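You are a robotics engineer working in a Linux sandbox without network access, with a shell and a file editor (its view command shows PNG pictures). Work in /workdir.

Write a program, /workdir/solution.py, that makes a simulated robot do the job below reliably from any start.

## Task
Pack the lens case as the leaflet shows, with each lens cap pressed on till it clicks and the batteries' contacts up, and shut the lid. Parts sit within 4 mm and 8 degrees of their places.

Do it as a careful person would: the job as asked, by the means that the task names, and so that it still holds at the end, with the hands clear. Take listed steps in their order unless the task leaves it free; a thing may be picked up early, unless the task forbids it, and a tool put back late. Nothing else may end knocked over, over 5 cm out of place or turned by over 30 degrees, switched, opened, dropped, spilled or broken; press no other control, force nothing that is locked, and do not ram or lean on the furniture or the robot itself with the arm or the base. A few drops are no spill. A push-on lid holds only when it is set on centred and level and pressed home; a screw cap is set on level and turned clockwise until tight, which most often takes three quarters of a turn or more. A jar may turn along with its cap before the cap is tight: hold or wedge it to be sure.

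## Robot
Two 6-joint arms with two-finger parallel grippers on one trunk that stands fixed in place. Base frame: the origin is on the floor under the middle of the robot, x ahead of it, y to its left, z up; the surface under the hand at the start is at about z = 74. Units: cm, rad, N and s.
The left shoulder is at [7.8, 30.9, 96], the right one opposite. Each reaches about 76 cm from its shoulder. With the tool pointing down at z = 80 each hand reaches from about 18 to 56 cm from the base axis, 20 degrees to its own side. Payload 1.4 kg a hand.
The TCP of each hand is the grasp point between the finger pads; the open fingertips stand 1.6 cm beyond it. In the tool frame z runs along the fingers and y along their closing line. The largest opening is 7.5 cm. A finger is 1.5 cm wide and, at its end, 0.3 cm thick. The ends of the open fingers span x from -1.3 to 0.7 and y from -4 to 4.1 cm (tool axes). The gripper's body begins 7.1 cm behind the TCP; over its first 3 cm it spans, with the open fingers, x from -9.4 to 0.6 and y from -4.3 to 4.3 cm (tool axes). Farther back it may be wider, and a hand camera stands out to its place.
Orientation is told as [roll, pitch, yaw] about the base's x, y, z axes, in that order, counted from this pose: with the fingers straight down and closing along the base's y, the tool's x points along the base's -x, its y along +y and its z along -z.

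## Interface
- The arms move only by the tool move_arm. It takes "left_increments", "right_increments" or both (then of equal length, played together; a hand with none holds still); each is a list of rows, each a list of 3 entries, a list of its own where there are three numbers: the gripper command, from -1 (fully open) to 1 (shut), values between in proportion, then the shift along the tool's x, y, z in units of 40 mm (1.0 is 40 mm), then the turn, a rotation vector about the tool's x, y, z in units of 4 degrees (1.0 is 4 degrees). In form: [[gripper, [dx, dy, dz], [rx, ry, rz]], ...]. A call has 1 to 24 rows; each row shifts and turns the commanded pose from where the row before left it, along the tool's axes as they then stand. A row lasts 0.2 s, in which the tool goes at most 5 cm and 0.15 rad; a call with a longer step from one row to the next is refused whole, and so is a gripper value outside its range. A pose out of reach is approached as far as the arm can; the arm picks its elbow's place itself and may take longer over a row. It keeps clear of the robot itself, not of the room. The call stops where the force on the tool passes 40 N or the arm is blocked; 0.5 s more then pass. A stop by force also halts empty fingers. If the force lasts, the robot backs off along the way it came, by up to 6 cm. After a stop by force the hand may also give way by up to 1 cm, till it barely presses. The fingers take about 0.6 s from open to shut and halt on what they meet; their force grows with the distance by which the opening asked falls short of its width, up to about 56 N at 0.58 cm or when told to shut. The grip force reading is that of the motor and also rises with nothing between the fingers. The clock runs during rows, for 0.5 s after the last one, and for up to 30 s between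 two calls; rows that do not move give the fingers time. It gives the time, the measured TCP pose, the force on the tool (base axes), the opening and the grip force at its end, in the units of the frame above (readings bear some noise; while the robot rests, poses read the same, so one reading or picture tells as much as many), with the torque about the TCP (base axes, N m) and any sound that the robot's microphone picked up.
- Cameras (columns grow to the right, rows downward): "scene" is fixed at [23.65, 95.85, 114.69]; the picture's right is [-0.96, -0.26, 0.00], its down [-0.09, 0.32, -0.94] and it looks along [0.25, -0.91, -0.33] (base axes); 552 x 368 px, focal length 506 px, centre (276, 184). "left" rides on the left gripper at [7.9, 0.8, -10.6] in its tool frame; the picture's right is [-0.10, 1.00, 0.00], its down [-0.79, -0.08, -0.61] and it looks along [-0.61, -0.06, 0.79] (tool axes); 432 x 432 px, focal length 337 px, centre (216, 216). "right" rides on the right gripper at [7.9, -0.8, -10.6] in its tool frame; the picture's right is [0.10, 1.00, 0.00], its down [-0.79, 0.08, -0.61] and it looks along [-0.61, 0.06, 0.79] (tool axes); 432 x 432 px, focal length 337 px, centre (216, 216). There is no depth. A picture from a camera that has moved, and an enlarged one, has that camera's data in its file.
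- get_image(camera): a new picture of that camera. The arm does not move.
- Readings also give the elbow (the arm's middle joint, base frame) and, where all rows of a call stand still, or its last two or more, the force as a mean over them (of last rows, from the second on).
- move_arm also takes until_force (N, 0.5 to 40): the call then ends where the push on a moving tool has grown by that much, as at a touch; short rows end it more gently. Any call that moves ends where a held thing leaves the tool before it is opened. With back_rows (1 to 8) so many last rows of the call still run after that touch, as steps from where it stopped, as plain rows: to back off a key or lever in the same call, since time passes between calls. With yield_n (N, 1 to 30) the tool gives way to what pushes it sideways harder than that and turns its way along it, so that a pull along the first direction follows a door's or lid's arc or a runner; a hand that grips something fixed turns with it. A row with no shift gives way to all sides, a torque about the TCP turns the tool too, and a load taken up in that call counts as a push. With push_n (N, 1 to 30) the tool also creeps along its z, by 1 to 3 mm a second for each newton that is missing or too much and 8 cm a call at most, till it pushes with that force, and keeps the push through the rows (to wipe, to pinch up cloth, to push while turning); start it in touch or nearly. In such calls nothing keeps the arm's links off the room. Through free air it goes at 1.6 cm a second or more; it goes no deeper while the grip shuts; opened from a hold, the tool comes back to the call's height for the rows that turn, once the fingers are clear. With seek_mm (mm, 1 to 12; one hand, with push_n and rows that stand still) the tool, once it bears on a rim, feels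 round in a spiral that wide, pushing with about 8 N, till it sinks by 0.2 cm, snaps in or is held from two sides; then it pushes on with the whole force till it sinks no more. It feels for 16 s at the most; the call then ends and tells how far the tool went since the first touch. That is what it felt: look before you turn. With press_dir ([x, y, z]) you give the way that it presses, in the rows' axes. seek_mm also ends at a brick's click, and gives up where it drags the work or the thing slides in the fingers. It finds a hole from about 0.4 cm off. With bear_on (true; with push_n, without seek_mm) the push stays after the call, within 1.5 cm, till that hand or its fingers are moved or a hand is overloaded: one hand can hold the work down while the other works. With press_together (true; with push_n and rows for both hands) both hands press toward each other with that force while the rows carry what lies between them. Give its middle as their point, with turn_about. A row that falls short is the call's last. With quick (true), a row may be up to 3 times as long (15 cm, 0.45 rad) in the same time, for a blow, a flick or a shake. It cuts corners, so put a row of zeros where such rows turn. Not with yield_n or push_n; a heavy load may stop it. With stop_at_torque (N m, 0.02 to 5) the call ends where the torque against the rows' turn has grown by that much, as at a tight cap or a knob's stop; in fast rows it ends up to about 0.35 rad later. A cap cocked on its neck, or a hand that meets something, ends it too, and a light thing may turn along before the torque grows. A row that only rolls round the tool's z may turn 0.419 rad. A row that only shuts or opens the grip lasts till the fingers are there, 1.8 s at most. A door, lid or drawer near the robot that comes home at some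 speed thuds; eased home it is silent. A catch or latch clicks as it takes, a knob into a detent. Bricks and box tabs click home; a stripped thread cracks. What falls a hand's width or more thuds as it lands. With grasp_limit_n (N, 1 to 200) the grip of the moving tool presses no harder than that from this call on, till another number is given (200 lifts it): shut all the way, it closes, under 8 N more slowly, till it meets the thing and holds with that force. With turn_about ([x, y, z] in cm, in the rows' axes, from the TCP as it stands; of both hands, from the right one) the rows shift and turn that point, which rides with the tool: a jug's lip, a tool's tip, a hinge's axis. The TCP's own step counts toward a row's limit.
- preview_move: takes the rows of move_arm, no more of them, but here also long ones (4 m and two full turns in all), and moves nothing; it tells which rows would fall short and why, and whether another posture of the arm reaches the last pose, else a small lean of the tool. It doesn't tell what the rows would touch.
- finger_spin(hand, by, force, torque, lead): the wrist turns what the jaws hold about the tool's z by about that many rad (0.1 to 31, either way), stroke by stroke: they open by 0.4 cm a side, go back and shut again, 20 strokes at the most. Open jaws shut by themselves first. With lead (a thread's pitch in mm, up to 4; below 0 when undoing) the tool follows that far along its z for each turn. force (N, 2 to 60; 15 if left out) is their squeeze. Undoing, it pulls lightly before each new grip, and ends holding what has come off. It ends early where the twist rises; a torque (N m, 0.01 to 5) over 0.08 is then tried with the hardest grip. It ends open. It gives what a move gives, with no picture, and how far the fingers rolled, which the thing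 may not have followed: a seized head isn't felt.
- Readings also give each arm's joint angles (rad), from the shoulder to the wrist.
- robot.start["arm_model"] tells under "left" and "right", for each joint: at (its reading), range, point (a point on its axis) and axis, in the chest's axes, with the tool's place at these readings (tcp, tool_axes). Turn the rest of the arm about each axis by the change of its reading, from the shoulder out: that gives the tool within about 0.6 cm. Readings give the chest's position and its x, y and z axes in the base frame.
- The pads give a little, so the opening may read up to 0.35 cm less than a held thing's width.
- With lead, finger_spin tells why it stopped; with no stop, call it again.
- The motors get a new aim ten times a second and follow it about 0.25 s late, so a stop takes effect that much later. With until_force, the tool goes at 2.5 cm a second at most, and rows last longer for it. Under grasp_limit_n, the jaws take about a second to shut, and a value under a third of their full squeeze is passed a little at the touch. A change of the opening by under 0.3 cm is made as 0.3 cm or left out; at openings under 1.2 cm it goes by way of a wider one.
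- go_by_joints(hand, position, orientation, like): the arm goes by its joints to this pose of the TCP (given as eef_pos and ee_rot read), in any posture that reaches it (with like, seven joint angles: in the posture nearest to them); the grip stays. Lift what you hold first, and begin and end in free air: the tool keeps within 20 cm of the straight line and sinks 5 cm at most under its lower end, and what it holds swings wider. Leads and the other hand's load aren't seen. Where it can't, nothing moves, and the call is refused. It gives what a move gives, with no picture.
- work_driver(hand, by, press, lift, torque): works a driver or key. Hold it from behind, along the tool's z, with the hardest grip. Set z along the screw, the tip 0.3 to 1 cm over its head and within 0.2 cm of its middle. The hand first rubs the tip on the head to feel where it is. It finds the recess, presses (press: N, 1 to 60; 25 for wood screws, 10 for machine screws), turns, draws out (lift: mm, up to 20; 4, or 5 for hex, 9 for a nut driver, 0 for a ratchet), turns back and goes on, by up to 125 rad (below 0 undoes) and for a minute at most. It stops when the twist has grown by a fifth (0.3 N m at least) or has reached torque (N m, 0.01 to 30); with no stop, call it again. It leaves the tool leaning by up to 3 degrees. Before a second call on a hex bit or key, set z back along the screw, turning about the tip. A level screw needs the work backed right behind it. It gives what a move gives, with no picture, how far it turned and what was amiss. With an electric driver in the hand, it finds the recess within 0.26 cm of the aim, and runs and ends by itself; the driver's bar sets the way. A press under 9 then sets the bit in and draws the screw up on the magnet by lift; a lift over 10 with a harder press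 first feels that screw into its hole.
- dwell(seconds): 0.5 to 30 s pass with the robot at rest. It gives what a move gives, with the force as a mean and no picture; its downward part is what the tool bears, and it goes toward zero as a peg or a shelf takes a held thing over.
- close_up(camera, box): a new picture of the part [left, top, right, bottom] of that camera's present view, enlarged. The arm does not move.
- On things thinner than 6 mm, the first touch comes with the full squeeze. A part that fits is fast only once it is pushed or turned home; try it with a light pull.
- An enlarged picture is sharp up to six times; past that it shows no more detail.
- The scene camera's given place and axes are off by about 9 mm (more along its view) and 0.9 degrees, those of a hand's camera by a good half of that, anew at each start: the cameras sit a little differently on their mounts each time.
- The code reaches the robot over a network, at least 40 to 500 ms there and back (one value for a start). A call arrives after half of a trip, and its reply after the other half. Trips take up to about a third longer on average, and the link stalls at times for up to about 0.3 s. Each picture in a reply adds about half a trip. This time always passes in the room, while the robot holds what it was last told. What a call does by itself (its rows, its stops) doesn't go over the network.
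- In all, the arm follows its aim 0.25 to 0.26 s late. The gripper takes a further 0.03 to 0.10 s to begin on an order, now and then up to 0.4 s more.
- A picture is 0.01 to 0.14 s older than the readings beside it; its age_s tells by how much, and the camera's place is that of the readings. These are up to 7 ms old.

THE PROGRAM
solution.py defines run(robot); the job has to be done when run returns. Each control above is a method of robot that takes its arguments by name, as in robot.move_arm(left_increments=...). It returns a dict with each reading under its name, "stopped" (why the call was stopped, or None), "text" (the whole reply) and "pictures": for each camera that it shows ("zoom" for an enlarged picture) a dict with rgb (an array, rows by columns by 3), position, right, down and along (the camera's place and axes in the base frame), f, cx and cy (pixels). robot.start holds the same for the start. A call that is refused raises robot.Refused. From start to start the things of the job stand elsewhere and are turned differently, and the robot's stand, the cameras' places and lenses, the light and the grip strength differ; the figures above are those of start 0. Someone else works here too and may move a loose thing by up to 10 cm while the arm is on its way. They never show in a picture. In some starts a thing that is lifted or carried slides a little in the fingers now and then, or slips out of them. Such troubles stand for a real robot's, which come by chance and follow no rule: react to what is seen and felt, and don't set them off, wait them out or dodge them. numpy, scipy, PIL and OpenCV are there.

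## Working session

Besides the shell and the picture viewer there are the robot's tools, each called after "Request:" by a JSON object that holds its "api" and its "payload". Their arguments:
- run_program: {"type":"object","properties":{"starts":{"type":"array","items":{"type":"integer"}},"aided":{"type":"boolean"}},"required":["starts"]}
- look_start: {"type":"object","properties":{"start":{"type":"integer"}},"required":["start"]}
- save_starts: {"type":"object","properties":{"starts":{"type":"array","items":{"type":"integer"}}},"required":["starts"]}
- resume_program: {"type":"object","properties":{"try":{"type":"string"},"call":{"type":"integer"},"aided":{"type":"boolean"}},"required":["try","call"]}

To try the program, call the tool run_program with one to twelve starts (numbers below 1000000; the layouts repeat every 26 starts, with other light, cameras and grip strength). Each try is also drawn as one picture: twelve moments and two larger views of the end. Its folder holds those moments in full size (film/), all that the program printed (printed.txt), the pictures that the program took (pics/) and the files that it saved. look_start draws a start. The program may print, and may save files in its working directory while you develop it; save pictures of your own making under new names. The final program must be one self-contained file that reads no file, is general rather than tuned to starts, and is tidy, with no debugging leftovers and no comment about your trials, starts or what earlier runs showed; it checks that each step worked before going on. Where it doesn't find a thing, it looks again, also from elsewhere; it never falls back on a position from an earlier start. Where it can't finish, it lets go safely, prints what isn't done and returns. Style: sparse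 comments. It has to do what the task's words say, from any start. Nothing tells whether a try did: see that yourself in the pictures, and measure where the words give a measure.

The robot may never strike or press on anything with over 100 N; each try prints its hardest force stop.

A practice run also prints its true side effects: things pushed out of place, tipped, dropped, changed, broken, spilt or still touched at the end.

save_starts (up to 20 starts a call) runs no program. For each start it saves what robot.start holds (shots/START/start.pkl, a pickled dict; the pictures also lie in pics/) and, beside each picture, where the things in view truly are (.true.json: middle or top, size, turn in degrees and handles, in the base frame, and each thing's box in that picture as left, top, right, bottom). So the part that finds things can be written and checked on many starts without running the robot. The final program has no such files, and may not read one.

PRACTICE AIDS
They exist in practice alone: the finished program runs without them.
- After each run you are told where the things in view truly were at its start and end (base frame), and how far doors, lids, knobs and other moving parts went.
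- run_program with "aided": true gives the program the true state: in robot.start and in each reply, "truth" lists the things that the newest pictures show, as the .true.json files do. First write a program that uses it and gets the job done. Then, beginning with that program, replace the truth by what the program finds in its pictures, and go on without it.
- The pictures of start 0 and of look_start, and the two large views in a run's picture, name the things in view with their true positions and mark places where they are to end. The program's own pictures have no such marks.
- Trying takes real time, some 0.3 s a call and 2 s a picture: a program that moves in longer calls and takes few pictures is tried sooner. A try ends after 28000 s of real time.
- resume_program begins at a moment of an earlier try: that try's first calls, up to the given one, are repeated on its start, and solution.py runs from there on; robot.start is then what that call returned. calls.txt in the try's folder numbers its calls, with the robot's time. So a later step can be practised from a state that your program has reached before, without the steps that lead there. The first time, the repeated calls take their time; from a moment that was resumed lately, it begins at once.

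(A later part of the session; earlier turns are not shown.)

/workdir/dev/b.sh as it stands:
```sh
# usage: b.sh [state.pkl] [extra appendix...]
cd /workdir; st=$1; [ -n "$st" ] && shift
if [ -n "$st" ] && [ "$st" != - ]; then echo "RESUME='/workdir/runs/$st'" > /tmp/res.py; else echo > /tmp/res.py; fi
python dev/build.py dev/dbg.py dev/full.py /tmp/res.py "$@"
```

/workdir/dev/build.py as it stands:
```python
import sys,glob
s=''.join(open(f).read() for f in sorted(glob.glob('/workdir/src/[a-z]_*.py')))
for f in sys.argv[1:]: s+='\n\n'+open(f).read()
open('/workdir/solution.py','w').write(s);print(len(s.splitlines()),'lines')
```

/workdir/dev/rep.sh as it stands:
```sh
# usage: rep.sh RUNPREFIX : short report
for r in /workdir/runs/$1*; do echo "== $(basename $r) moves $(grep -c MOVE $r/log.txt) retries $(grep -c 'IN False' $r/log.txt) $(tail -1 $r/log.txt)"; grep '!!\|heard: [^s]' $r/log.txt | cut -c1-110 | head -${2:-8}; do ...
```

```bash
cd /workdir; cat src/i_hands.py
```

```text
# Taking things and putting them down.

class Hands(Lookout):
    def pick(self, carry):
        world, arm, part, grip = self.world, carry.arm, carry.part, carry.grip
        self.use(arm)
        across, expected = breadth(part, grip), part.pose
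        arm.set_width(min(across + 1.7, 7.5), grasp_limit_n=SQUEEZE[part.kind])
        tool = expected @ grip
        arm.travel(arm.joints(hover(tool, hover_height(tool))))
        pose = self.inspect(arm, part)
        if pose is None:
            world.empty += [(expected @ part.middle)[:2, 3]] * part.tumbled
            self.lose(part if part.slot is None else world.rack)
        if norm(pose[:2, 3] - expected[:2, 3]) > 1:
            raise Trouble(f'the {part.name} has moved')
        tool = pose @ grip
        above = hover(tool, part.solid(pose).corners()[:, 2].max() - tool[2, 3] + 1.6 if part.tumbled else BITE[part.kind] + 0.6)
        arm.go(above)
        arm.settle(above, 0.25, 0.4)
        arm.go(tool, 0.6)
        for higher in (0, 0.25, 0.5):
            arm.settle(shift(z=higher) @ tool, 0.15, 0.12)
            arm.set_width(0, 6)
            misfit = arm.width - across + 0.1
            if abs(misfit) < (0.8 if part.tumbled and across > 2 else 0.35):
                break
            arm.set_width(min(across + 1.7, 7.5), 3)
            if misfit < 0.4 - across:
                world.empty.append((pose @ part.middle)[:2, 3])
            # Only a lens that was taken by its wider ring is worth another try, a little higher.
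            if part.kind != 'lens' or not 0 < misfit < 1 or higher > 0.4:
                self.lose(part)
        # The closing fingers centre the part and square it up.
        arm.hold = arm.first_hold = from_twist(to_twist(inv(arm.tool) @ tool) * [1, 0, 1, 0, 1, 0]) @ inv(grip)
        arm.held, arm.held_width, arm.heard, part.slot = part, arm.width, '', None
        arm.go(shift(z=2.5 + part.tumbled) @ arm.tool, 0.5)
        self.check_hold(arm)

    def mislay(self, thing, tumbled=False):
        self.world.move(thing, None)
        thing.seat, thing.slot, thing.tumbled = None, None, tumbled or thing.tumbled
        self.must_search, self.peeked = True, False

    def lose(self, thing, tumbled=False):
        self.mislay(thing, tumbled)
        raise Trouble(f'the {thing.name} is not where it was thought to be')

    def check_hold(self, arm, view=None):
        """Finds how the part sits in the fingers; it may have slid or swung about the pads."""
        part = arm.held
        model = part.any_side(48, ANY) if part.tumbled else part.close
        view = view or self.view(arm, part.solid(arm.tool @ arm.hold).corners(0.6))
        x, z, pitch = grid(span(0.66, 0.06), span(1.2, 0.06) - 0.24, span(24 * DEG, 1.5 * DEG))
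        holds = shift(x, 0, z + 1.1) @ turn(1, pitch) @ shift(z=-1.1) @ arm.first_hold
        unlikely = 0.09 * np.log1p((x * x + z * z) / 0.16 + (pitch / 0.06) ** 2)
        hold = holds[np.argmax(match(view, model, view.tool @ holds, 0.06) - unlikely)]
        fit = Fit(view, model, inv(arm.mount) @ hold, (0.14, 0.08, 0.05), outer_doubt(hold, 0.05, 0.06, 0.05, 0.015, 0.01, 0.015))
        if fit.support > 0.6:
            arm.hold = arm.mount @ fit.pose
        part.pose = arm.tool @ arm.hold

    def tool_for(self, arm, pose, planned):
        """The tool's pose that puts the held part at pose, turned as near to the planned one as the part allows."""
        tool = pose @ inv(arm.hold)
        error = wrap(yaw_of(planned @ turn(2, np.pi / 2)) - yaw_of(tool @ turn(2, np.pi / 2)))
        place = shift(*pose[:3, 3])
        return place @ turn(2, error - wrap(error, arm.held.period) if arm.held.period else error) @ inv(place) @ tool

    def sight(self, arm, seat):
        """The held part's place as the hand's camera has it from here, and whether it failed to show as it should."""
        world, part = self.world, arm.held
        part.pose = arm.tool @ arm.hold
        view = self.view(arm).without([part.solid()])
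        case = world.see_case(view)
        missed, case = case is None and world.shown(view) >= 30, world.case if case is None else case
        if part.kind != 'cap':
            self.check_hold(arm)
            return case @ seat, missed
        lens = world.part('lens', part.colour)
        lens.pose = case @ lens.seat
        view = self.view(arm, np.vstack([part.solid().corners(0.4), DEPTH * EZ + lens.solid().corners(0.3)[:20]]))
        self.check_hold(arm, view)
        view = view.without([part.solid()])
        fit = Fit(view, world.unhidden(view, lens.model, lens.pose, (lens, part)) or lens.model, inv(view.pose) @ lens.pose,
                  (0.35, 0.2, 0.1, 0.06), doubt(0.15, 0.15, 0.04, 0.003, 0.003, 0.001))
        return (fit.world @ inv(lens.seat) @ seat, False) if fit.support > 0.5 else (case @ seat, missed)

    def insert(self, carry):
        world, arm, part = self.world, carry.arm, carry.part
        depth = CAP_DEPTH if part.kind == 'cap' else DEPTH
        goal = world.case @ carry.seat

        def target(up):
            tool = self.tool_for(arm, goal, carry.pose @ carry.grip)
            if slack(arm.joints(tool)) < -0.1 or lean_of(inv(carry.pose @ carry.grip) @ tool) > 12 * DEG:
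                raise Trouble(f'the {part.name} has swung in the fingers')
            return shift(z=up) @ tool

        def height():
            return (inv(goal) @ arm.tool @ arm.hold)[2, 3]

        arm.travel(arm.joints(target(rise(part))))
        goal, missed_before = self.sight(arm, carry.seat)
        for nudge in (0, 0, -0.2, 0.2, 0):
            arm.go(target(depth + 1))
            arm.settle(target(depth + 1), 0.2, 0.3)
            goal, missed = self.sight(arm, carry.seat)
            if missed and missed_before:
                world.case_lost = True
                raise Trouble('the case is not where it was')
            goal, missed_before = shift(*nudge * unit(arm.tool[:3, 0] * [1, 1, 0])) @ goal, missed
            arm.go(target(depth + 0.45), 0.3)
            arm.settle(target(depth + 0.45), 0.1, 0.2)
            if (self.press_on if part.kind == 'cap' else self.slide_in)(arm, target, height):
                arm.line(shift(z=-0.2) @ arm.tool, 0.6)
                self.let_go(arm, 1.0)
                part.seat = carry.seat
                arm.go(shift(z=4) @ arm.tool)
                return part.kind == 'cap' or self.check_seat(arm, part)
            reached = height()
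            arm.line(arm.tool, 0.6)
            arm.go(shift(z=depth + 1.2 - height()) @ arm.tool, 0.5)
            if not -0.5 < reached < depth + 0.9:
                break
            self.check_hold(arm)
        raise Trouble(f'the {part.name} does not go in')

    def check_seat(self, arm, part):
        view = self.view(arm, part.solid(self.world.case @ part.seat).corners(1.0))
        if not (self.world.seated(view, part, part.seat) or any(self.seat_verdicts(part, part.seat))):
            self.lose(part, tumbled=True)

    def slide_in(self, arm, target, height):
        """Lowers the part into its pocket; one that catches on the rim is led back to the middle and wiggled."""
        arm.line(target(DEPTH - 1.8), 0.25)
        aside = np.zeros(3)
        for radius in (0, 0, 0.3, 0.55):
            if height() > DEPTH - 0.7:
                aside = np.clip(aside + (target(0) - arm.tool)[:3, 3] * [1, 1, 0], -1, 1)
                arm.push(shift(*aside) @ target(height()), -5 * EZ, 0.3)
            if height() > DEPTH - 0.7 and radius:
                arm.play([shift(*step) @ arm.aim for step in circle(0, 0, 0, radius, 8)[0]] + [arm.aim])
        if height() < DEPTH - 0.7:
            arm.line(target(-0.7), 0.3)
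        if 0.4 <= height() < DEPTH - 0.7:
            arm.push(target(0), -7 * EZ)
        return height() < 0.5

    def press_on(self, arm, target, height):
        """Presses straight down till the cap clicks; one that stays on the lens's rim is felt round it first."""
        arm.line(target(CAP_DEPTH - 0.5), 0.2)
        arm.push(target(height()), -5 * EZ)
        if height() > CAP_DEPTH - 0.35:
            arm.play([], 3, push_n=12, seek_mm=4, press_dir=(-arm.tool[2, :3]).tolist())
            arm.reset_command()
        for force in (11, 17, 24):
            if 'snap' not in arm.heard and -0.5 < height() < CAP_DEPTH - 0.35:
                arm.push(target(height()), -force * EZ)
        return 'snap' in arm.heard

    def let_go(self, arm, room):
        arm.held.pose, arm.held = arm.tool @ arm.hold, None
        arm.set_width(min(arm.held_width + room, 7.5), 2)
        arm.take_up()

    def set_down(self, carry):
        arm, part = carry.arm, carry.part

        def target(up):
            return shift(z=up) @ self.tool_for(arm, carry.pose, carry.pose @ carry.grip)

        arm.travel(arm.joints(target(2.5)))
        self.check_hold(arm)
        arm.go(target(0.6), 0.6)
        arm.settle(target(0.6), 0.4, 0.25)
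        arm.line(target(-0.7), 0.25)
        arm.line(shift(z=-0.15) @ arm.tool, 0.4)
        rest = target(0) @ arm.hold
        self.let_go(arm, 1.8)
        self.world.lay(part, shift(*(part.pose - rest)[:2, 3]) @ rest)
        arm.go(hover(arm.tool, hover_height(arm.tool)), 0.7)
        if self.inspect(arm, part) is None:
            self.lose(part, tumbled=True)

    def carry(self, carry):
        self.pick(carry)
        (self.set_down if carry.seat is None else self.insert)(carry)

    def drag(self, drag):
        world, arm = self.world, drag.arm
        self.use(arm)
        arm.set_width(0, 3)
        costs = [pin_strain(arm, world, case, drag.pocket) for case in (world.case, drag.poses[-1])]
        choice = np.unravel_index(np.argmin(sum(costs)), costs[0].shape)

        def pin(way):
            return pin_poses(arm, (world.case @ np.r_[drag.pocket, 0, 1])[:2] + way * drag.way)[choice]

        def gone():
            return (arm.tool @ shift(z=1.6) - pin(0) @ shift(z=1.6))[:2, 3] @ drag.way

        arm.travel(arm.joints(hover(pin(0), PIN_DEPTH + 5)))
        world.see_case(self.view(arm))
        arm.go(hover(pin(0), PIN_DEPTH + 0.6), 0.7)
        arm.settle(hover(pin(0), PIN_DEPTH + 0.6), 0.25, 0.3)
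        arm.line(hover(pin(0), -0.3), 0.4)
        short = arm.tool[2, 3] - pin(0)[2, 3]
        if short > PIN_DEPTH - 0.6:
            raise Trouble('the fingers do not go into the pocket')
        end, force = drag.length + (1.5 if drag.pocket[1] > 0 else 0.7), 0.0
        for _ in range(30):
            before = gone()
            if before > end - 0.4 or force > 26 or arm.tool[2, 3] > pin(before)[2, 3] + max(short + 0.5, 1.2):
                break
            # Fingers that lean against the way would ride out of the pocket unless they bear down.
            arm.push(pin(min(before + 1.5, end)), force * np.r_[drag.way, min(drag.way @ arm.tool[:2, 2], 0)], 0.7)
            force = max(force + 3 * (min(1.3, end - before) - gone() + before), 0)
        share = int(np.clip(gone() - end + drag.length - 0.5, 0, len(drag.poses) - 1))
        arm.line(shift(*-0.5 * drag.way) @ arm.tool, 0.7)
        arm.take_up()
        world.calibration.put_case(drag.poses[share], 1.5)
        world.case_lost = True
        arm.go(hover(arm.tool, PIN_DEPTH + 5))

    def find_case(self):
        """Looks for the case where it is thought to be, then all around."""
        world, views = self.world, []
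        for arm in sorted(self.arms, key=lambda arm: arm.parked) * 2:
            self.use(arm)
            points = apply(world.case, CASE_EDGES.place[::5])
            for view in self.view_of(arm, points, ('case',), 30 + 4 * len(views)):
                views.append(view)
                world.calibration.put_case(world.case, 1.5)
                if world.see_case(view) is not None or len(views) > 1 and world.search_case(views):
                    world.case_lost = False
                    return
        raise Trouble('the case was not found')

    def swing(self, swing):
        world, (_, arm, way, goal) = self.world, swing
        self.use(arm)
        arm.set_width(7.5, 3)
        angles = lid_angles(way, world.lid, goal - LID_PLAY * (goal == LID_AJAR), 1.3, int(abs(goal - world.lid) / 0.05) + 2)
        tools = lid_path(world.case, way, angles)
        arm.travel(arm.joints(tools[0] @ shift(z=-5)))
        for back in (2.5, 0):
            arm.go(tools[0] @ shift(z=-back), 0.7)
            arm.settle(tools[0] @ shift(z=-back), 0.3, 0.3)
        arm.play(fk(arm.side, arm.joints(tools)))
        world.lid = goal
        if goal:
            arm.go(lid_path(world.case, way, np.array([goal]))[0], 0.5)
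            arm.go(arm.tool @ shift(z=-5), 0.7)
        else:
            out = -(world.case @ turn(2, way[2]))[:3, 0]
            arm.line(shift(*2.4 * out - 0.3 * EZ) @ tools[-1], 0.2)
            arm.go(shift(*1.2 * out + 6 * EZ) @ arm.tool)
        self.see_lid(arm)
        self.must_search = bool(world.missing())
        if abs(world.lid - goal) > (15 * DEG if goal else 0):
            world.case_lost = True
            raise Trouble('the lid has not followed the hand')

    def see_lid(self, arm):
        world, angles = self.world, np.radians(np.arange(-3, 112, 0.7))
        points = apply(lid_frame(world.case, world.lid), oblong(0, -HINGE, 2, 31, 17.4, 3)[0])
        for distance in (34, 42):
            for view in self.view_of(arm, points, ('case', 'lid', *world.parts), distance):
                scores = match(view, LID_EDGES, lid_frame(world.case, angles), 0.35)
                fit = Fit(view, LID_EDGES, inv(view.pose) @ lid_frame(world.case, angles[scores.argmax()]),
                          (0.6, 0.4, 0.2, 0.1), doubt(0.3, 0.3, 0.2, 0.04, 0.004, 0.012))
                if fit.support > 0.5 and fit.count > 30:
                    angle = -to_twist(inv(world.case) @ fit.world)[3]
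                    world.lid = 0.0 if angle < 3 * DEG else LID_OPEN if angle > LID_OPEN - 4 * DEG else angle
                    return

    def put_back(self, arm):
        """Puts the held part on the table, however it sits in the fingers; upright if that can be done."""
        part, grip, solids = arm.held, inv(arm.hold), self.world.solids((arm.held,)) + STAND
        side = max(sides(part), key=lambda side: side[:3, 1] @ grip[:3, 1])
        poses = rests(part, side, free_spots(self.world, part, solids, 3000)[0]).reshape(-1, 4, 4)
        hand = hand_balls(arm.width)
        lift = np.maximum(TABLE + 0.2 - (apply(poses @ grip, hand[:, :3])[..., 2] - hand[:, 3]).min(1), 0)
        cost = pick_strain(arm, part, shift(z=lift) @ poses, solids, grip) + 4 * lift + 8 * (lean_of(poses) > 0.1)
        cost += norm(poses[:, :3, 3] - arm.tool[:3, 3]) / 15
        if not np.isfinite(cost).any():
            raise Trouble(f'there is nowhere to put the {part.name}')
        self.set_down(Carry(cost.min(), arm, part, grip, poses[cost.argmin()], None))
        if part.kind == 'cap':
            self.mislay(part, tumbled=True)
```

```bash
cd /workdir; cat src/f_arm.py
```

```text
class Trouble(Exception):
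    """A step didn't go as planned; the caller may try again."""


LEVER = np.array([40, 40, 32, 22, 18, 10])


class Arm:
    def __init__(self, robot, world, side):
        self.robot, self.world, self.side = robot, world, side
        self.name = 'left' if side > 0 else 'right'
        self.heard = ''
        self.read(robot.start)
        self.command = fk(side, self.q)
        self.take_up()
        self.grip, self.other = -1.0, None
        self.held, self.hold, self.first_hold, self.held_width = None, None, None, 0.0
        self.lens = robot.start['pictures'][self.name]
        self.eye = inv(self.aim) @ np.r_[self.lens['position'], 1]
        self.park = np.array([0.75 * side, -0.3, 1.75, 1.48, 0, 0])

    def read(self, reply):
        roll, pitch, yaw = reply[self.name + '_ee_rot']
        self.q = ik(self.side, shift(*reply[self.name + '_eef_pos']) @ turn(2, yaw) @ turn(1, pitch) @ turn(0, roll) @ DOWN)
        self.width, self.force = reply[self.name + '_gripper_width'], np.array(reply[self.name + '_ft_force'])
        self.reply, self.stopped, self.fell_short = reply, reply['stopped'], 'out of reach' in reply['text']
        self.heard += ''.join(line for line in reply['text'].splitlines() if line.startswith('heard'))

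    def take_up(self):
        """Counts the posture as the aim; the command's lead over it makes up for the joints' sag and friction."""
        self.aim, self.lead = fk(self.side, self.q), ik(self.side, self.command) - self.q

    def reset_command(self):
        """Makes the measured pose the commanded one, for when the robot's command may differ from the one kept here."""
        position, orientation, like = [self.reply[self.name + key] for key in ('_eef_pos', '_ee_rot', '_joint angles')]
        with suppress(self.robot.Refused):
            self.robot.go_by_joints(hand=self.name, position=position, orientation=orientation, like=like)
        self.command = fk(self.side, self.q)
        self.take_up()

    def command_for(self, q):
        return fk(self.side, np.clip(q + self.lead, Q_LOW - Q_SPARE, Q_HIGH + Q_SPARE))

    def tool_at(self, q):
        return self.world.calibration.tool(self.side, q)

    def joints(self, T):
        return self.world.calibration.joints(self.side, T)

    @property
    def tool(self):
        return self.tool_at(self.q)

    @property
    def mount(self):
        return self.world.calibration.mount(self.side)

    def frames(self, q):
        cal = self.world.calibration
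        return [cal.base(self.side) @ T for T in links(self.side, q + cal.errors(self.side)[0])]

    def solids(self, q):
        upper, fore, wrist, tool = self.frames(q)
        return [Solid(upper, (-5, 5), (-5, 5), (-10, UPPER + 4)), Solid(fore, (-5, 5), (-5, 5), (0, FORE + 4)),
                Solid(wrist, (-8, 6), (-5, 5), (0, WRIST + 4)), Solid(tool, (-10, 11), (-7, 7), (-17, 5))]

    def gaps(self, q, solids, width=None, load=None):
        """For each posture, the distance from the solids (4 at most) and the height over the table."""
        hand = hand_balls(self.width if width is None else width)
        shapes = UPPER_BALLS, FORE_BALLS, WRIST_BALLS, hand if load is None else np.vstack([hand, load])
        gap, low = np.full((2, q.size // 6), [[4.0], [np.inf]])
        for T, shape in zip(self.frames(q.reshape(-1, 6)), shapes):
            points, radii = apply(T.astype(np.float32), shape[:, :3].astype(np.float32)), shape[:, 3].astype(np.float32)
            axes = np.ascontiguousarray(points.T)
            least, most = (axes - radii[:, None]).min(1), (axes + radii[:, None]).max(1)
            low = np.minimum(low, least[2])
            for solid in solids:
                middle, reach = solid.pose[:3, 3:], solid.reach[:, None] + 4
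                near = np.flatnonzero(((least < middle + reach) & (most > middle - reach)).all(0))
                if len(near):
                    gap[near] = np.minimum(gap[near], (solid.distance(points[near]) - radii).min(1))
        return np.stack([gap, low - TABLE], -1).reshape(*q.shape[:-1], 2)

    def obstacles(self):
        return self.world.solids((self.held,)) + STAND + self.other.solids(self.other.q)

    @property
    def load(self):
        return None if self.held is None else part_balls(self.held, self.hold)

    @property
    def parked(self):
        return norm((self.q - self.park) * LEVER) < 4

    @property
    def dropped(self):
        return self.held is not None and self.width < self.held_width - 0.45

    def play(self, poses, rest=1, **options):
        """Commands the tool through poses as the readings would give them. Says if it went without a stop."""
        poses = list(poses)
        poses += (poses[-1:] or [self.aim]) * rest
        for start in range(0, len(poses), 24):
            rows = []
            for self.aim in poses[start:start + 24]:
                step = to_twist(inv(self.command) @ self.command_for(ik(self.side, self.aim)))
                step /= max(1, norm(step[:3]) / 4.9, norm(step[3:]) / 0.148)
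                self.command = self.command @ from_twist(step)
                rows.append([self.grip, (step[:3] / 4).tolist(), (step[3:] / (4 * DEG)).tolist()])
            self.read(self.robot.move_arm(**{self.name + '_increments': rows}, **options))
            self.fell_short |= not self.stopped and norm((fk(self.side, self.q) - self.aim)[:3, 3]) > 6
            if self.stopped or self.fell_short:
                self.reset_command()
            if self.dropped:
                raise Trouble(f'the {self.held.name} has slipped out')
            if self.stopped or self.fell_short:
                return False
        return True

    def line(self, T, step=1.0, rest=1, **options):
        """Straight to the true pose T. The aim stays where it is put, so that a push can be taken back."""
        goal = fk(self.side, self.joints(T))
        way = np.r_[goal[:3, 3] - self.aim[:3, 3], to_twist(inv(self.aim) @ goal)[3:]]
        swing = np.abs(self.joints(T) - ik(self.side, self.aim))[:3].max()
        count = int(max(norm(way[:3]) / step, max(norm(way[3:]), min(swing, 1)) / min(0.06 * step + 0.02, 0.14))) + 1
        poses = [shift(*way[:3] * k) @ self.aim @ from_twist(np.r_[0, 0, 0, way[3:] * k])
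                 for k in np.arange(1, count + 1) / count]
        return self.play(poses, rest, **options)

    def go(self, T, step=1.0):
        """Straight through free air; the joints' sag and friction are taken up into the aim."""
        if not self.line(T, step):
            raise Trouble(f'the {self.name} hand met something')
        self.take_up()

    def push(self, T, force, step=0.5):
        return self.line(self.tool_at(loaded(self.side, self.joints(T), force)), step, 2)

    def settle(self, T, within, height=0.15):
        """Nudges the hand till it rests at T; the joints stick and slip by about a millimetre."""
        for _ in range(12):
            error = T[:3, 3] - self.tool[:3, 3]
            askew = to_twist(inv(self.tool) @ T)[3:] * [1, 1, 0.6]
            if norm(askew) > 1.2 * DEG or norm(error) > 0.4:
                self.go(T)
            elif norm(error[:2]) > within or abs(error[2]) > height:
                error *= [1, 1, abs(error[2]) > height / 2]
                self.play([shift(*error * 0.75) @ self.aim], 0)
            else:
                break
        self.take_up()

    def set_width(self, width, rows=1, **options):
        self.grip = float(np.clip(1 - width / 3.75, -1, 1))
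        self.play([], rows, **options)

    def upright(self, q):
        """The nearest postures in which a held part stands upright, as far as the joints allow."""
        if self.held is None or self.held.tumbled or not len(q):
            return q
        pose = self.tool_at(q) @ self.hold
        axis = unit(np.cross(pose[:, :3, 2], EZ)) * lean_of(pose)[:, None]
        pose[:, :3, :3] = Rotation.from_rotvec(axis).as_matrix() @ pose[:, :3, :3]
        return np.clip(self.joints(pose @ inv(self.hold)), Q_LOW + 0.25 * np.eye(6)[2], Q_HIGH)

    def way(self, a, b, pace):
        q = np.linspace(a, b, int(norm((b - a) * LEVER) / pace) + 2)
        change = self.upright(q) - q
        if np.abs(change[[0, -1]]).max() > 0.5 or np.abs(np.diff(change, axis=0)).max() > 0.3:
            return q
        return q + change - np.linspace(change[0], change[-1], len(q))

    def route(self, goal, solids):
        """Postures to pass on the way. Margins shrink toward an end that is itself close to something."""
        load, ends = self.load, np.array([self.q, goal])
        at_ends, nearest = self.gaps(ends, solids, load=load), min(outreach(ends).min() - 1, 14)

        def free(a, b):
            qs = self.way(a, b, 1.3)
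            away = norm((qs[:, None] - ends) * LEVER)[..., None]
            need = np.minimum((at_ends - 0.15 + away * [slope, 0.1 + 1.3 * slope]).min(1), [2.5, 8.0])
            return outreach(qs).min() > nearest and (self.gaps(qs, solids, load=load) >= need).all()

        slope, trees, tools = 0.15, ([[ends[0]]], [[ends[1]]]), fk(self.side, ends)
        lifts = ik(self.side, np.vstack([shift(z=up) @ tools @ shift(z=-back) for up, back in ((4, 4), (7, 0), (0, 7))]))
        found = free(*ends) and [ends[0], ends[1]]
        for slope, spread in zip(*grid((0.15, 0.1, 0.05, 0.01), (4, 7, 11, 16, 22))):
            if found:
                break
            vias = ends[0] + (ends[1] - ends[0]) * RANDOM.uniform(-0.2, 1.2, (150, 1)).clip(0, 1)
            vias = np.clip(vias + RANDOM.normal(0, spread, vias.shape) / LEVER, Q_LOW, Q_HIGH)
            vias = self.upright(vias) if slope > 0.07 else vias
            vias = vias[(self.gaps(vias, solids, load=load) > np.minimum(at_ends.min(0) + 1, [2.5, 8])).all(1)]
            vias = sorted(vias, key=lambda v: norm((ends - v) * LEVER).sum())[:16]
            for via in list(lifts[(slack(lifts) > 0) & (spread == 7)]) + vias:
                joined = [next((path + [via] for path in sorted(tree, key=lambda p: norm((p[-1] - via) * LEVER))[:2]
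                                if free(path[-1], via)), None) for tree in trees]
                if all(joined):
                    found = joined[0] + joined[1][-2::-1]
                    break
                for tree, path in zip(trees, joined):
                    tree += [path] if path else []
        if not found:
            raise Trouble(f'no way for the {self.name} arm')
        for k in range(len(found) - 2, 0, -1):
            if free(found[k - 1], found[k + 1]):
                del found[k]
        return found

    def paced(self, path, solids):
        """Tool poses along a route, the closer together the nearer it comes to things or to the arm's full stretch."""
        poses = []
        for a, b in zip(path, path[1:]):
            qs = self.way(a, b, 0.25)
            Ts, room = fk(self.side, qs), self.gaps(qs, solids, load=self.load).min(1)
            steps = inv(Ts[:-1]) @ Ts[1:]
            turns = np.maximum(Rotation.from_matrix(steps[:, :3, :3]).magnitude(), np.abs(np.diff(qs, axis=0))[:, :3].max(1))
            speed = np.clip(np.minimum(0.6 + 0.85 * room, 5 * (qs[:, 2] - BEND)), 1, 4)
            time = np.r_[0, np.cumsum(np.maximum(norm(steps[:, :3, 3]), 29 * turns) / speed[1:])]
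            ticks = np.linspace(0, time[-1], int(time[-1]) + 2)[1:]
            poses += list(fk(self.side, np.stack([np.interp(ticks, time, angles) for angles in qs.T], 1))) + [Ts[-1]]
        return poses

    def travel(self, goal):
        solids = self.obstacles()
        if np.abs(self.lead).max() > 0.04:
            self.reset_command()
        for _ in range(3):
            if self.play(self.paced(self.route(goal, solids), solids)):
                return self.take_up()
            if self.stopped:
                break
        raise Trouble(f'the {self.name} arm was stopped on its way')

    def look(self, points=None):
        """A picture taken at rest; given points, an enlarged one of the square that holds them."""
        for _ in range(5):
            picture = self.robot.get_image(camera=self.name)['pictures'][self.name] if points is None else self.enlarge(points)
            if norm(picture['position'] - (fk(self.side, self.q) @ self.eye)[:3]) < 0.25:
                break
            self.play([], 3)
            self.take_up()
        return View(picture, self)

    def enlarge(self, points):
        X, size = apply(inv(self.tool @ self.mount), points), len(self.lens['rgb'])
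        uv = X[:, :2] / np.maximum(X[:, 2:], 1) * self.lens['f'] + [self.lens['cx'], self.lens['cy']]
        side = int(np.clip(np.ptp(uv, axis=0).max(), size / 6, size))
        left, top = np.clip((uv.min(0) + uv.max(0) - side) / 2, 0, size - side).astype(int).tolist()
        return self.robot.close_up(camera=self.name, box=[left, top, left + side, top + side])['pictures']['zoom']

    def sees(self, q, points, solids):
        """Which points lie, from each posture, in the part of the picture that the fingers leave free."""
        cameras = self.tool_at(q) @ self.mount
        X = apply(inv(cameras), points)
        u, v = np.abs(X[..., 0] / X[..., 2]), X[..., 1] / X[..., 2]
        shown = (X[..., 2] > 8) & (v > -0.56) & ((u < 0.56) & (v < -0.16) | (u < 0.17) & (v < 0.22))
        return shown & self.world.in_sight(cameras[..., None, :3, 3], points + 0 * X, solids=solids, margin=0.5)

    def postures(self, count):
        q = RANDOM.uniform([-1.25, -0.6, 0.5, 0.3, -0.9, -1.95], [1.25, 1.3, 2.3, 1.48, 0.9, 1.95], (count, 6))
        tool = fk(self.side, q)
        return q[(np.abs(tool[:, 2, 3] - 95) < 12) & (tool[:, 2, 2] < -0.55) & (tool[:, 0, 3] > 20)]

    def go_to_best(self, q, cost):
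        """Goes to the cheapest of these postures that is well clear of everything and can be got to."""
        q = q[np.argsort(cost)[:min(400, np.isfinite(cost).sum())]]
        for goal in q[(self.gaps(q, self.obstacles(), load=self.load) > [3, 8.5]).all(1)][:4]:
            try:
                self.route(goal, self.obstacles())
            except Trouble:
                continue
            self.travel(goal)
            return True
        return False
```

```bash
cd /workdir; bash dev/b.sh; wc -l solution.py
```

```text
2657 lines
2657 solution.py
```

Request:
{"api": "run_program", "payload": {"starts": [53,54,55,56,57,58], "aided": true}}

```text
start 53: the program ran to its end; ended at 966 s after 495 calls; force stops 0; side effects: none; picture: runs/051_start53/film.png
truly, at the start (base frame, cm): lens case middle [37.3, -1.8, 75.9], turned -91.0 degrees; red-ringed lens middle [38.0, 41.4, 76.4], turned 81.0 degrees; yellow-ringed lens middle [32.2, 21.2, 76.6], turned -107.0 degrees; green-ringed lens middle [28.7, 31.8, 76.7], turned -151.0 degrees; white-ringed lens middle [56.3, -0.5, 76.9], turned 14.0 degrees; orange filter middle [52.9, 21.8, 77.1], turned -92.0 degrees; blue filter middle [53.1, 30.2, 77.1], turned -92.0 degrees; grey filter middle [53.0, 26.0, 77.1], turned -92.0 degrees; camera battery middle [28.4, -21.7, 76.6], turned -39.0 degrees; camera battery middle [38.3, -40.8, 76.6], turned 59.0 degrees; red lens cap middle [36.0, -23.8, 74.7], turned 172.0 degrees; yellow lens cap middle [48.1, -36.1, 74.7], turned 155.0 degrees; white lens cap middle [27.8, -34.6, 74.7], turned 15.0 degrees; lens case lid middle [53.2, -2.1, 85.5], turned to 108.0 degrees (shut 0.0, open 108.0); filter rack middle [53.0, 26.0,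 75.0], turned -92.0 degrees
truly, at the end (base frame, cm): lens case middle [37.3, -1.8, 75.9], turned -91.0 degrees; red-ringed lens middle [43.0, 8.7, 77.2], turned -29.0 degrees; yellow-ringed lens middle [42.8, 1.4, 77.4], turned 179.0 degrees; green-ringed lens middle [42.7, -5.8, 77.5], turned -171.0 degrees; white-ringed lens middle [42.5, -13.2, 77.7], turned 63.0 degrees; orange filter middle [35.1, 9.7, 77.3], turned -91.0 degrees; blue filter middle [35.0, 5.8, 77.3], turned -91.0 degrees; grey filter middle [34.8, 1.8, 77.3], turned -91.0 degrees; camera battery middle [34.5, -5.1, 77.4], turned -92.0 degrees; red lens cap middle [43.0, 8.7, 79.2], turned -136.0 degrees; yellow lens cap middle [42.8, 1.4, 79.6], turned -81.0 degrees; green lens cap middle [42.7, -5.8, 79.9], turned 57.0 degrees; white lens cap middle [42.5, -13.2, 80.2], turned 67.0 degrees
truly, parts that move: lens case lid turns from 0 (shut) to 108 (open) degrees: 108 at the start, -0 to 108 on the way, -0 at the end
the white lens has moved
the green cap is not where it was thought to be
The case is packed and shut.

start 54: the program ran to its end; ended at 857 s after 457 calls; force stops 0; side effects: none; picture: runs/051_start54/film.png
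truly, at the start (base frame, cm): lens case middle [48.7, -11.7, 75.9], turned 176.0 degrees; red-ringed lens middle [33.0, 31.8, 76.4], turned 22.0 degrees; yellow-ringed lens middle [29.7, 12.4, 76.6], turned -156.0 degrees; green-ringed lens middle [55.4, 29.8, 76.7], turned 2.0 degrees; white-ringed lens middle [34.4, 22.9, 76.9], turned 96.0 degrees; orange filter middle [48.3, 8.8, 77.1], turned -117.0 degrees; blue filter middle [52.1, 16.3, 77.1], turned -117.0 degrees; grey filter middle [50.2, 12.5, 77.1], turned -117.0 degrees; camera battery middle [24.5, -41.6, 76.6], turned 176.0 degrees; yellow lens cap middle [34.3, -31.8, 74.7], turned -74.0 degrees; green lens cap middle [27.4, -15.0, 74.7], turned -113.0 degrees; lens case lid middle [47.5, -27.6, 85.5], turned to 108.0 degrees (shut 0.0, open 108.0); filter rack middle [50.2, 12.5, 75.0], turned -117.0 degrees
truly, at the end (base frame, cm): lens case middle [48.7, -11.7, 75.9], turned 176.0 degrees; red-ringed lens middle [59.0, -18.1, 77.2], turned -54.0 degrees; yellow-ringed lens middle [51.6, -17.4, 77.4], turned 164.0 degrees; green-ringed lens middle [44.4, -17.0, 77.5], turned -57.0 degrees; white-ringed lens middle [37.0, -16.4, 77.7], turned 74.0 degrees; camera battery middle [45.4, -8.7, 77.4], turned -5.0 degrees
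truly, parts that move: lens case lid turns from 0 (shut) to 108 (open) degrees: 108 at the start, -0 to 108 on the way, -0 at the end
The case is packed and shut.

start 55: the program ran to its end; ended at 1061 s after 500 calls; force stops 0; side effects: none; picture: runs/051_start55/film.png
truly, at the start (base frame, cm): lens case middle [49.5, -6.2, 75.9], turned -83.0 degrees; red-ringed lens middle [54.7, 16.9, 76.4], turned -73.0 degrees; yellow-ringed lens middle [44.4, 42.1, 76.6], turned -91.0 degrees; green-ringed lens middle [39.7, 30.7, 76.7], turned 96.0 degrees; white-ringed lens middle [46.1, 21.9, 76.9], turned 140.0 degrees; orange filter middle [58.5, 26.3, 77.1], turned -73.0 degrees; blue filter middle [56.0, 34.3, 77.1], turned -73.0 degrees; grey filter middle [57.3, 30.3, 77.1], turned -73.0 degrees; camera battery middle [40.3, -37.9, 76.6], turned -8.0 degrees; camera battery middle [41.4, -25.9, 76.6], turned -177.0 degrees; red lens cap middle [64.6, -43.3, 74.7], turned 179.0 degrees; yellow lens cap middle [70.2, -25.2, 74.7], turned -78.0 degrees; green lens cap middle [56.1, -34.7, 74.7], turned 12.0 degrees; white lens cap middle [47.6, -45.0, 74.7], turned -123.0 degrees; lens case lid middle [65.3, -4.3, 85.5], turned to 108.0 degrees (shut 0.0, open 108.0); filter rack middle [57.3, 30.3, 75.0], turned -73.0 degrees
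truly, at the end (base frame, cm): lens case middle [49.5, -6.2, 75.9], turned -83.0 degrees; camera battery middle [47.3, -10.0, 77.4], turned 97.0 degrees
truly, parts that move: lens case lid turns from 0 (shut) to 108 (open) degrees: 108 at the start, -0 to 108 on the way, -0 at the end
the green lens is not where it was thought to be
the battery has slipped out
The case is packed and shut.

start 56: the program ran to its end; ended at 838 s after 472 calls; force stops 0; side effects: none; picture: runs/051_start56/film.png
truly, at the start (base frame, cm): lens case middle [47.2, -9.1, 75.9], turned -154.0 degrees; red-ringed lens middle [30.0, 20.5, 76.4], turned 98.0 degrees; yellow-ringed lens middle [39.7, 17.1, 76.6], turned -88.0 degrees; green-ringed lens middle [30.3, 35.8, 76.7], turned 7.0 degrees; white-ringed lens middle [40.4, 25.8, 76.9], turned 116.0 degrees; orange filter middle [53.9, 14.2, 77.1], turned -79.0 degrees; blue filter middle [52.3, 22.4, 77.1], turned -79.0 degrees; grey filter middle [53.1, 18.3, 77.1], turned -79.0 degrees; camera battery middle [32.5, -34.0, 76.6], turned 54.0 degrees; camera battery middle [25.3, -29.5, 76.6], turned -90.0 degrees; red lens cap middle [43.8, -50.1, 74.7], turned -58.0 degrees; yellow lens cap middle [58.1, -35.8, 74.7], turned -89.0 degrees; green lens cap middle [41.0, -31.0, 74.7], turned 93.0 degrees; white lens cap middle [39.3, -41.2, 74.7], turned 3.0 degrees; lens case lid middle [54.2, -23.3, 85.5], turned to 108.0 degrees (shut 0.0, open 108.0); filter rack middle [53.1, 18.3, 75.0], turned -79.0 degrees
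truly, at the end (base frame, cm): lens case middle [47.2, -9.1, 75.9], turned -154.0 degrees; red-ringed lens middle [59.3, -9.4, 77.2], turned 52.0 degrees; yellow-ringed lens middle [52.8, -12.5, 77.4], turned -117.0 degrees; green-ringed lens middle [46.1, -15.7, 77.5], turned -94.0 degrees; orange filter middle [56.6, -1.8, 77.3], turned -153.0 degrees; blue filter middle [52.9, -3.5, 77.3], turned -154.0 degrees; grey filter middle [49.2, -5.3, 77.3], turned -154.0 degrees; camera battery middle [42.9, -8.2, 77.4], turned -154.0 degrees; red lens cap middle [59.3, -9.4, 79.2], turned 5.0 degrees; yellow lens cap middle [52.8, -12.5, 79.6], turned -64.0 degrees; green lens cap middle [46.1, -15.7, 79.9], turned -163.0 degrees
truly, parts that move: lens case lid turns from 0 (shut) to 108 (open) degrees: 108 at the start, -0 to 108 on the way, -0 at the end
the green cap is not where it was thought to be
The case is packed and shut.

start 57: the program ran to its end; ended at 753 s after 395 calls; force stops 0; side effects: none; picture: runs/051_start57/film.png
truly, at the start (base frame, cm): lens case middle [34.3, -8.4, 75.9], turned -89.0 degrees; red-ringed lens middle [33.6, 14.0, 76.4], turned 44.0 degrees; yellow-ringed lens middle [28.7, 30.0, 76.6], turned 164.0 degrees; green-ringed lens middle [23.9, 14.3, 76.7], turned -25.0 degrees; white-ringed lens middle [47.4, 32.7, 76.9], turned 152.0 degrees; orange filter middle [45.2, 15.4, 77.1], turned -82.0 degrees; blue filter middle [44.1, 23.7, 77.1], turned -82.0 degrees; grey filter middle [44.6, 19.5, 77.1], turned -82.0 degrees; camera battery middle [26.7, -43.0, 76.6], turned -137.0 degrees; camera battery middle [44.7, -27.7, 76.6], turned 151.0 degrees; red lens cap middle [33.7,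 -33.7, 74.7], turned -53.0 degrees; yellow lens cap middle [45.3, -50.7, 74.7], turned -64.0 degrees; green lens cap middle [34.9, -42.3, 74.7], turned 92.0 degrees; white lens cap middle [58.9, -31.9, 74.7], turned -47.0 degrees; lens case lid middle [50.2, -8.1, 85.5], turned to 108.0 degrees (shut 0.0, open 108.0); filter rack middle [44.6, 19.5, 75.0], turned -82.0 degrees
truly, at the end (base frame, cm): lens case middle [34.3, -8.4, 75.9], turned -89.0 degrees; red-ringed lens middle [39.6, 2.5, 77.2], turned -9.0 degrees; yellow-ringed lens middle [39.7, -4.9, 77.4], turned 20.0 degrees; green-ringed lens middle [39.8, -12.1, 77.5], turned -24.0 degrees; white-ringed lens middle [40.0, -19.5, 77.7], turned 99.0 degrees; orange filter middle [31.5, 3.0, 77.3], turned -88.0 degrees; blue filter middle [31.6, -1.0, 77.3], turned -89.0 degrees; grey filter middle [31.7, -5.0, 77.3], turned -88.0 degrees; camera battery middle [31.6, -11.9, 77.4], turned -89.0 degrees; red lens cap middle [39.6, 2.5, 79.2], turned 73.0 degrees; yellow lens cap middle [39.7, -4.9, 79.6], turned 98.0 degrees; green lens cap middle [39.8, -12.1, 79.9], turned -159.0 degrees; white lens cap middle [40.0, -19.5, 80.2], turned -137.0 degrees
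truly, parts that move: lens case lid turns from 0 (shut) to 108 (open) degrees: 108 at the start, -0 to 108 on the way, -0 at the end
The case is packed and shut.

start 58: the program ran to its end; ended at 1099 s after 591 calls; force stops 2, the hardest at 40 N; side effects: none; picture: runs/051_start58/film.png
truly, at the start (base frame, cm): lens case middle [43.2, 3.2, 75.9], turned -89.0 degrees; red-ringed lens middle [30.5, 33.0, 76.4], turned -98.0 degrees; yellow-ringed lens middle [32.9, 47.9, 76.6], turned 131.0 degrees; green-ringed lens middle [47.8, 47.4, 76.7], turned 24.0 degrees; white-ringed lens middle [66.0, 41.1, 76.9], turned 81.0 degrees; orange filter middle [53.9, 27.7, 77.1], turned -57.0 degrees; blue filter middle [49.3, 34.8, 77.1], turned -57.0 degrees; grey filter middle [51.6, 31.3, 77.1], turned -57.0 degrees; camera battery middle [38.0, -20.0, 76.6], turned -91.0 degrees; camera battery middle [41.6, -41.7, 76.6], turned 162.0 degrees; yellow lens cap middle [59.7, -14.1, 74.7], turned 105.0 degrees; green lens cap middle [31.5, -21.3, 74.7], turned -136.0 degrees; white lens cap middle [35.4, -32.4, 74.7], turned -131.0 degrees; lens case lid middle [59.1, 3.3, 85.5], turned to 108.0 degrees (shut 0.0, open 108.0); filter rack middle [51.6, 31.3, 75.0], turned -57.0 degrees
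truly, at the end (base frame, cm): lens case middle [38.1, 8.2, 75.9], turned -85.0 degrees; camera battery middle [36.1, -2.2, 77.4], turned -85.0 degrees; camera battery middle [35.6, 4.4, 77.4], turned -85.0 degrees
truly, parts that move: lens case lid turns from 0 (shut) to 108 (open) degrees: 108 at the start, -0 to 108 on the way, -0 at the end
the fingers do not go into the pocket
the fingers do not go into the pocket
the left hand met something
the right hand met something
the left hand met something
the fingers do not go into the pocket
the white lens has moved
the red cap is not where it was thought to be
the red cap is not where it was thought to be
the rack is not where it was thought to be
the rack is not where it was thought to be
the rack is not where it was thought to be
The case is packed and shut.
```

```bash
cd /workdir; bash dev/rep.sh 051 20; cd dev; python chk.py 051
```

```text
== 051_start53 moves 19 retries 0 [495 966s] END cpu 120
[95 224s] !! the white lens has moved
[245 488s] !! the green cap is not where it was thought to be
[490 954s] TEXT heard: thud
[495 966s] !! The case is packed and shut.
== 051_start54 moves 18 retries 0 [457 857s] END cpu 126
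[451 844s] TEXT heard: thud
[457 857s] !! The case is packed and shut.
== 051_start55 moves 18 retries 1 [500 1061s] END cpu 140
[176 377s] !! the green lens is not where it was thought to be
[425 881s] !! the battery has slipped out
[496 1050s] TEXT heard: thud
[500 1061s] !! The case is packed and shut.
== 051_start56 moves 18 retries 0 [472 838s] END cpu 117
[91 180s] !! the green cap is not where it was thought to be
[468 829s] TEXT heard: thud
[472 838s] !! The case is packed and shut.
== 051_start57 moves 14 retries 0 [395 753s] END cpu 102
[390 740s] TEXT heard: thud
[395 753s] !! The case is packed and shut.
== 051_start58 moves 28 retries 0 [591 1098s] END cpu 171
[85 182s] !! the fingers do not go into the pocket
[94 201s] !! the fingers do not go into the pocket
[103 225s] !! the left hand met something
[112 249s] !! the right hand met something
[121 272s] !! the left hand met something
[131 296s] !! the fingers do not go into the pocket
[249 500s] !! the white lens has moved
[362 701s] !! the red cap is not where it was thought to be
[371 718s] !! the red cap is not where it was thought to be
[469 885s] !! the rack is not where it was thought to be
[480 908s] !! the rack is not where it was thought to be
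[491 922s] !! the rack is not where it was thought to be
[585 1084s] TEXT heard: thud
[591 1098s] !! The case is packed and shut.
051_start53 max xy,z,yaw,tilt [0.19 0.05 1.   0.  ] lid -0.0 case moved 0.0 0 []
051_start54 max xy,z,yaw,tilt [0.19 0.05 1.   0.  ] lid -0.0 case moved 0.0 0 []
051_start55 max xy,z,yaw,tilt [0.2  0.05 0.   0.  ] lid -0.0 case moved 0.0 0 []
051_start56 max xy,z,yaw,tilt [0.16 0.05 1.   0.  ] lid -0.0 case moved 0.0 0 []
051_start57 max xy,z,yaw,tilt [0.11 0.05 1.   0.  ] lid -0.0 case moved 0.0 0 []
051_start58 max xy,z,yaw,tilt [0.23 0.05 1.   0.  ] lid -0.0 case moved 7.2 4 []
```

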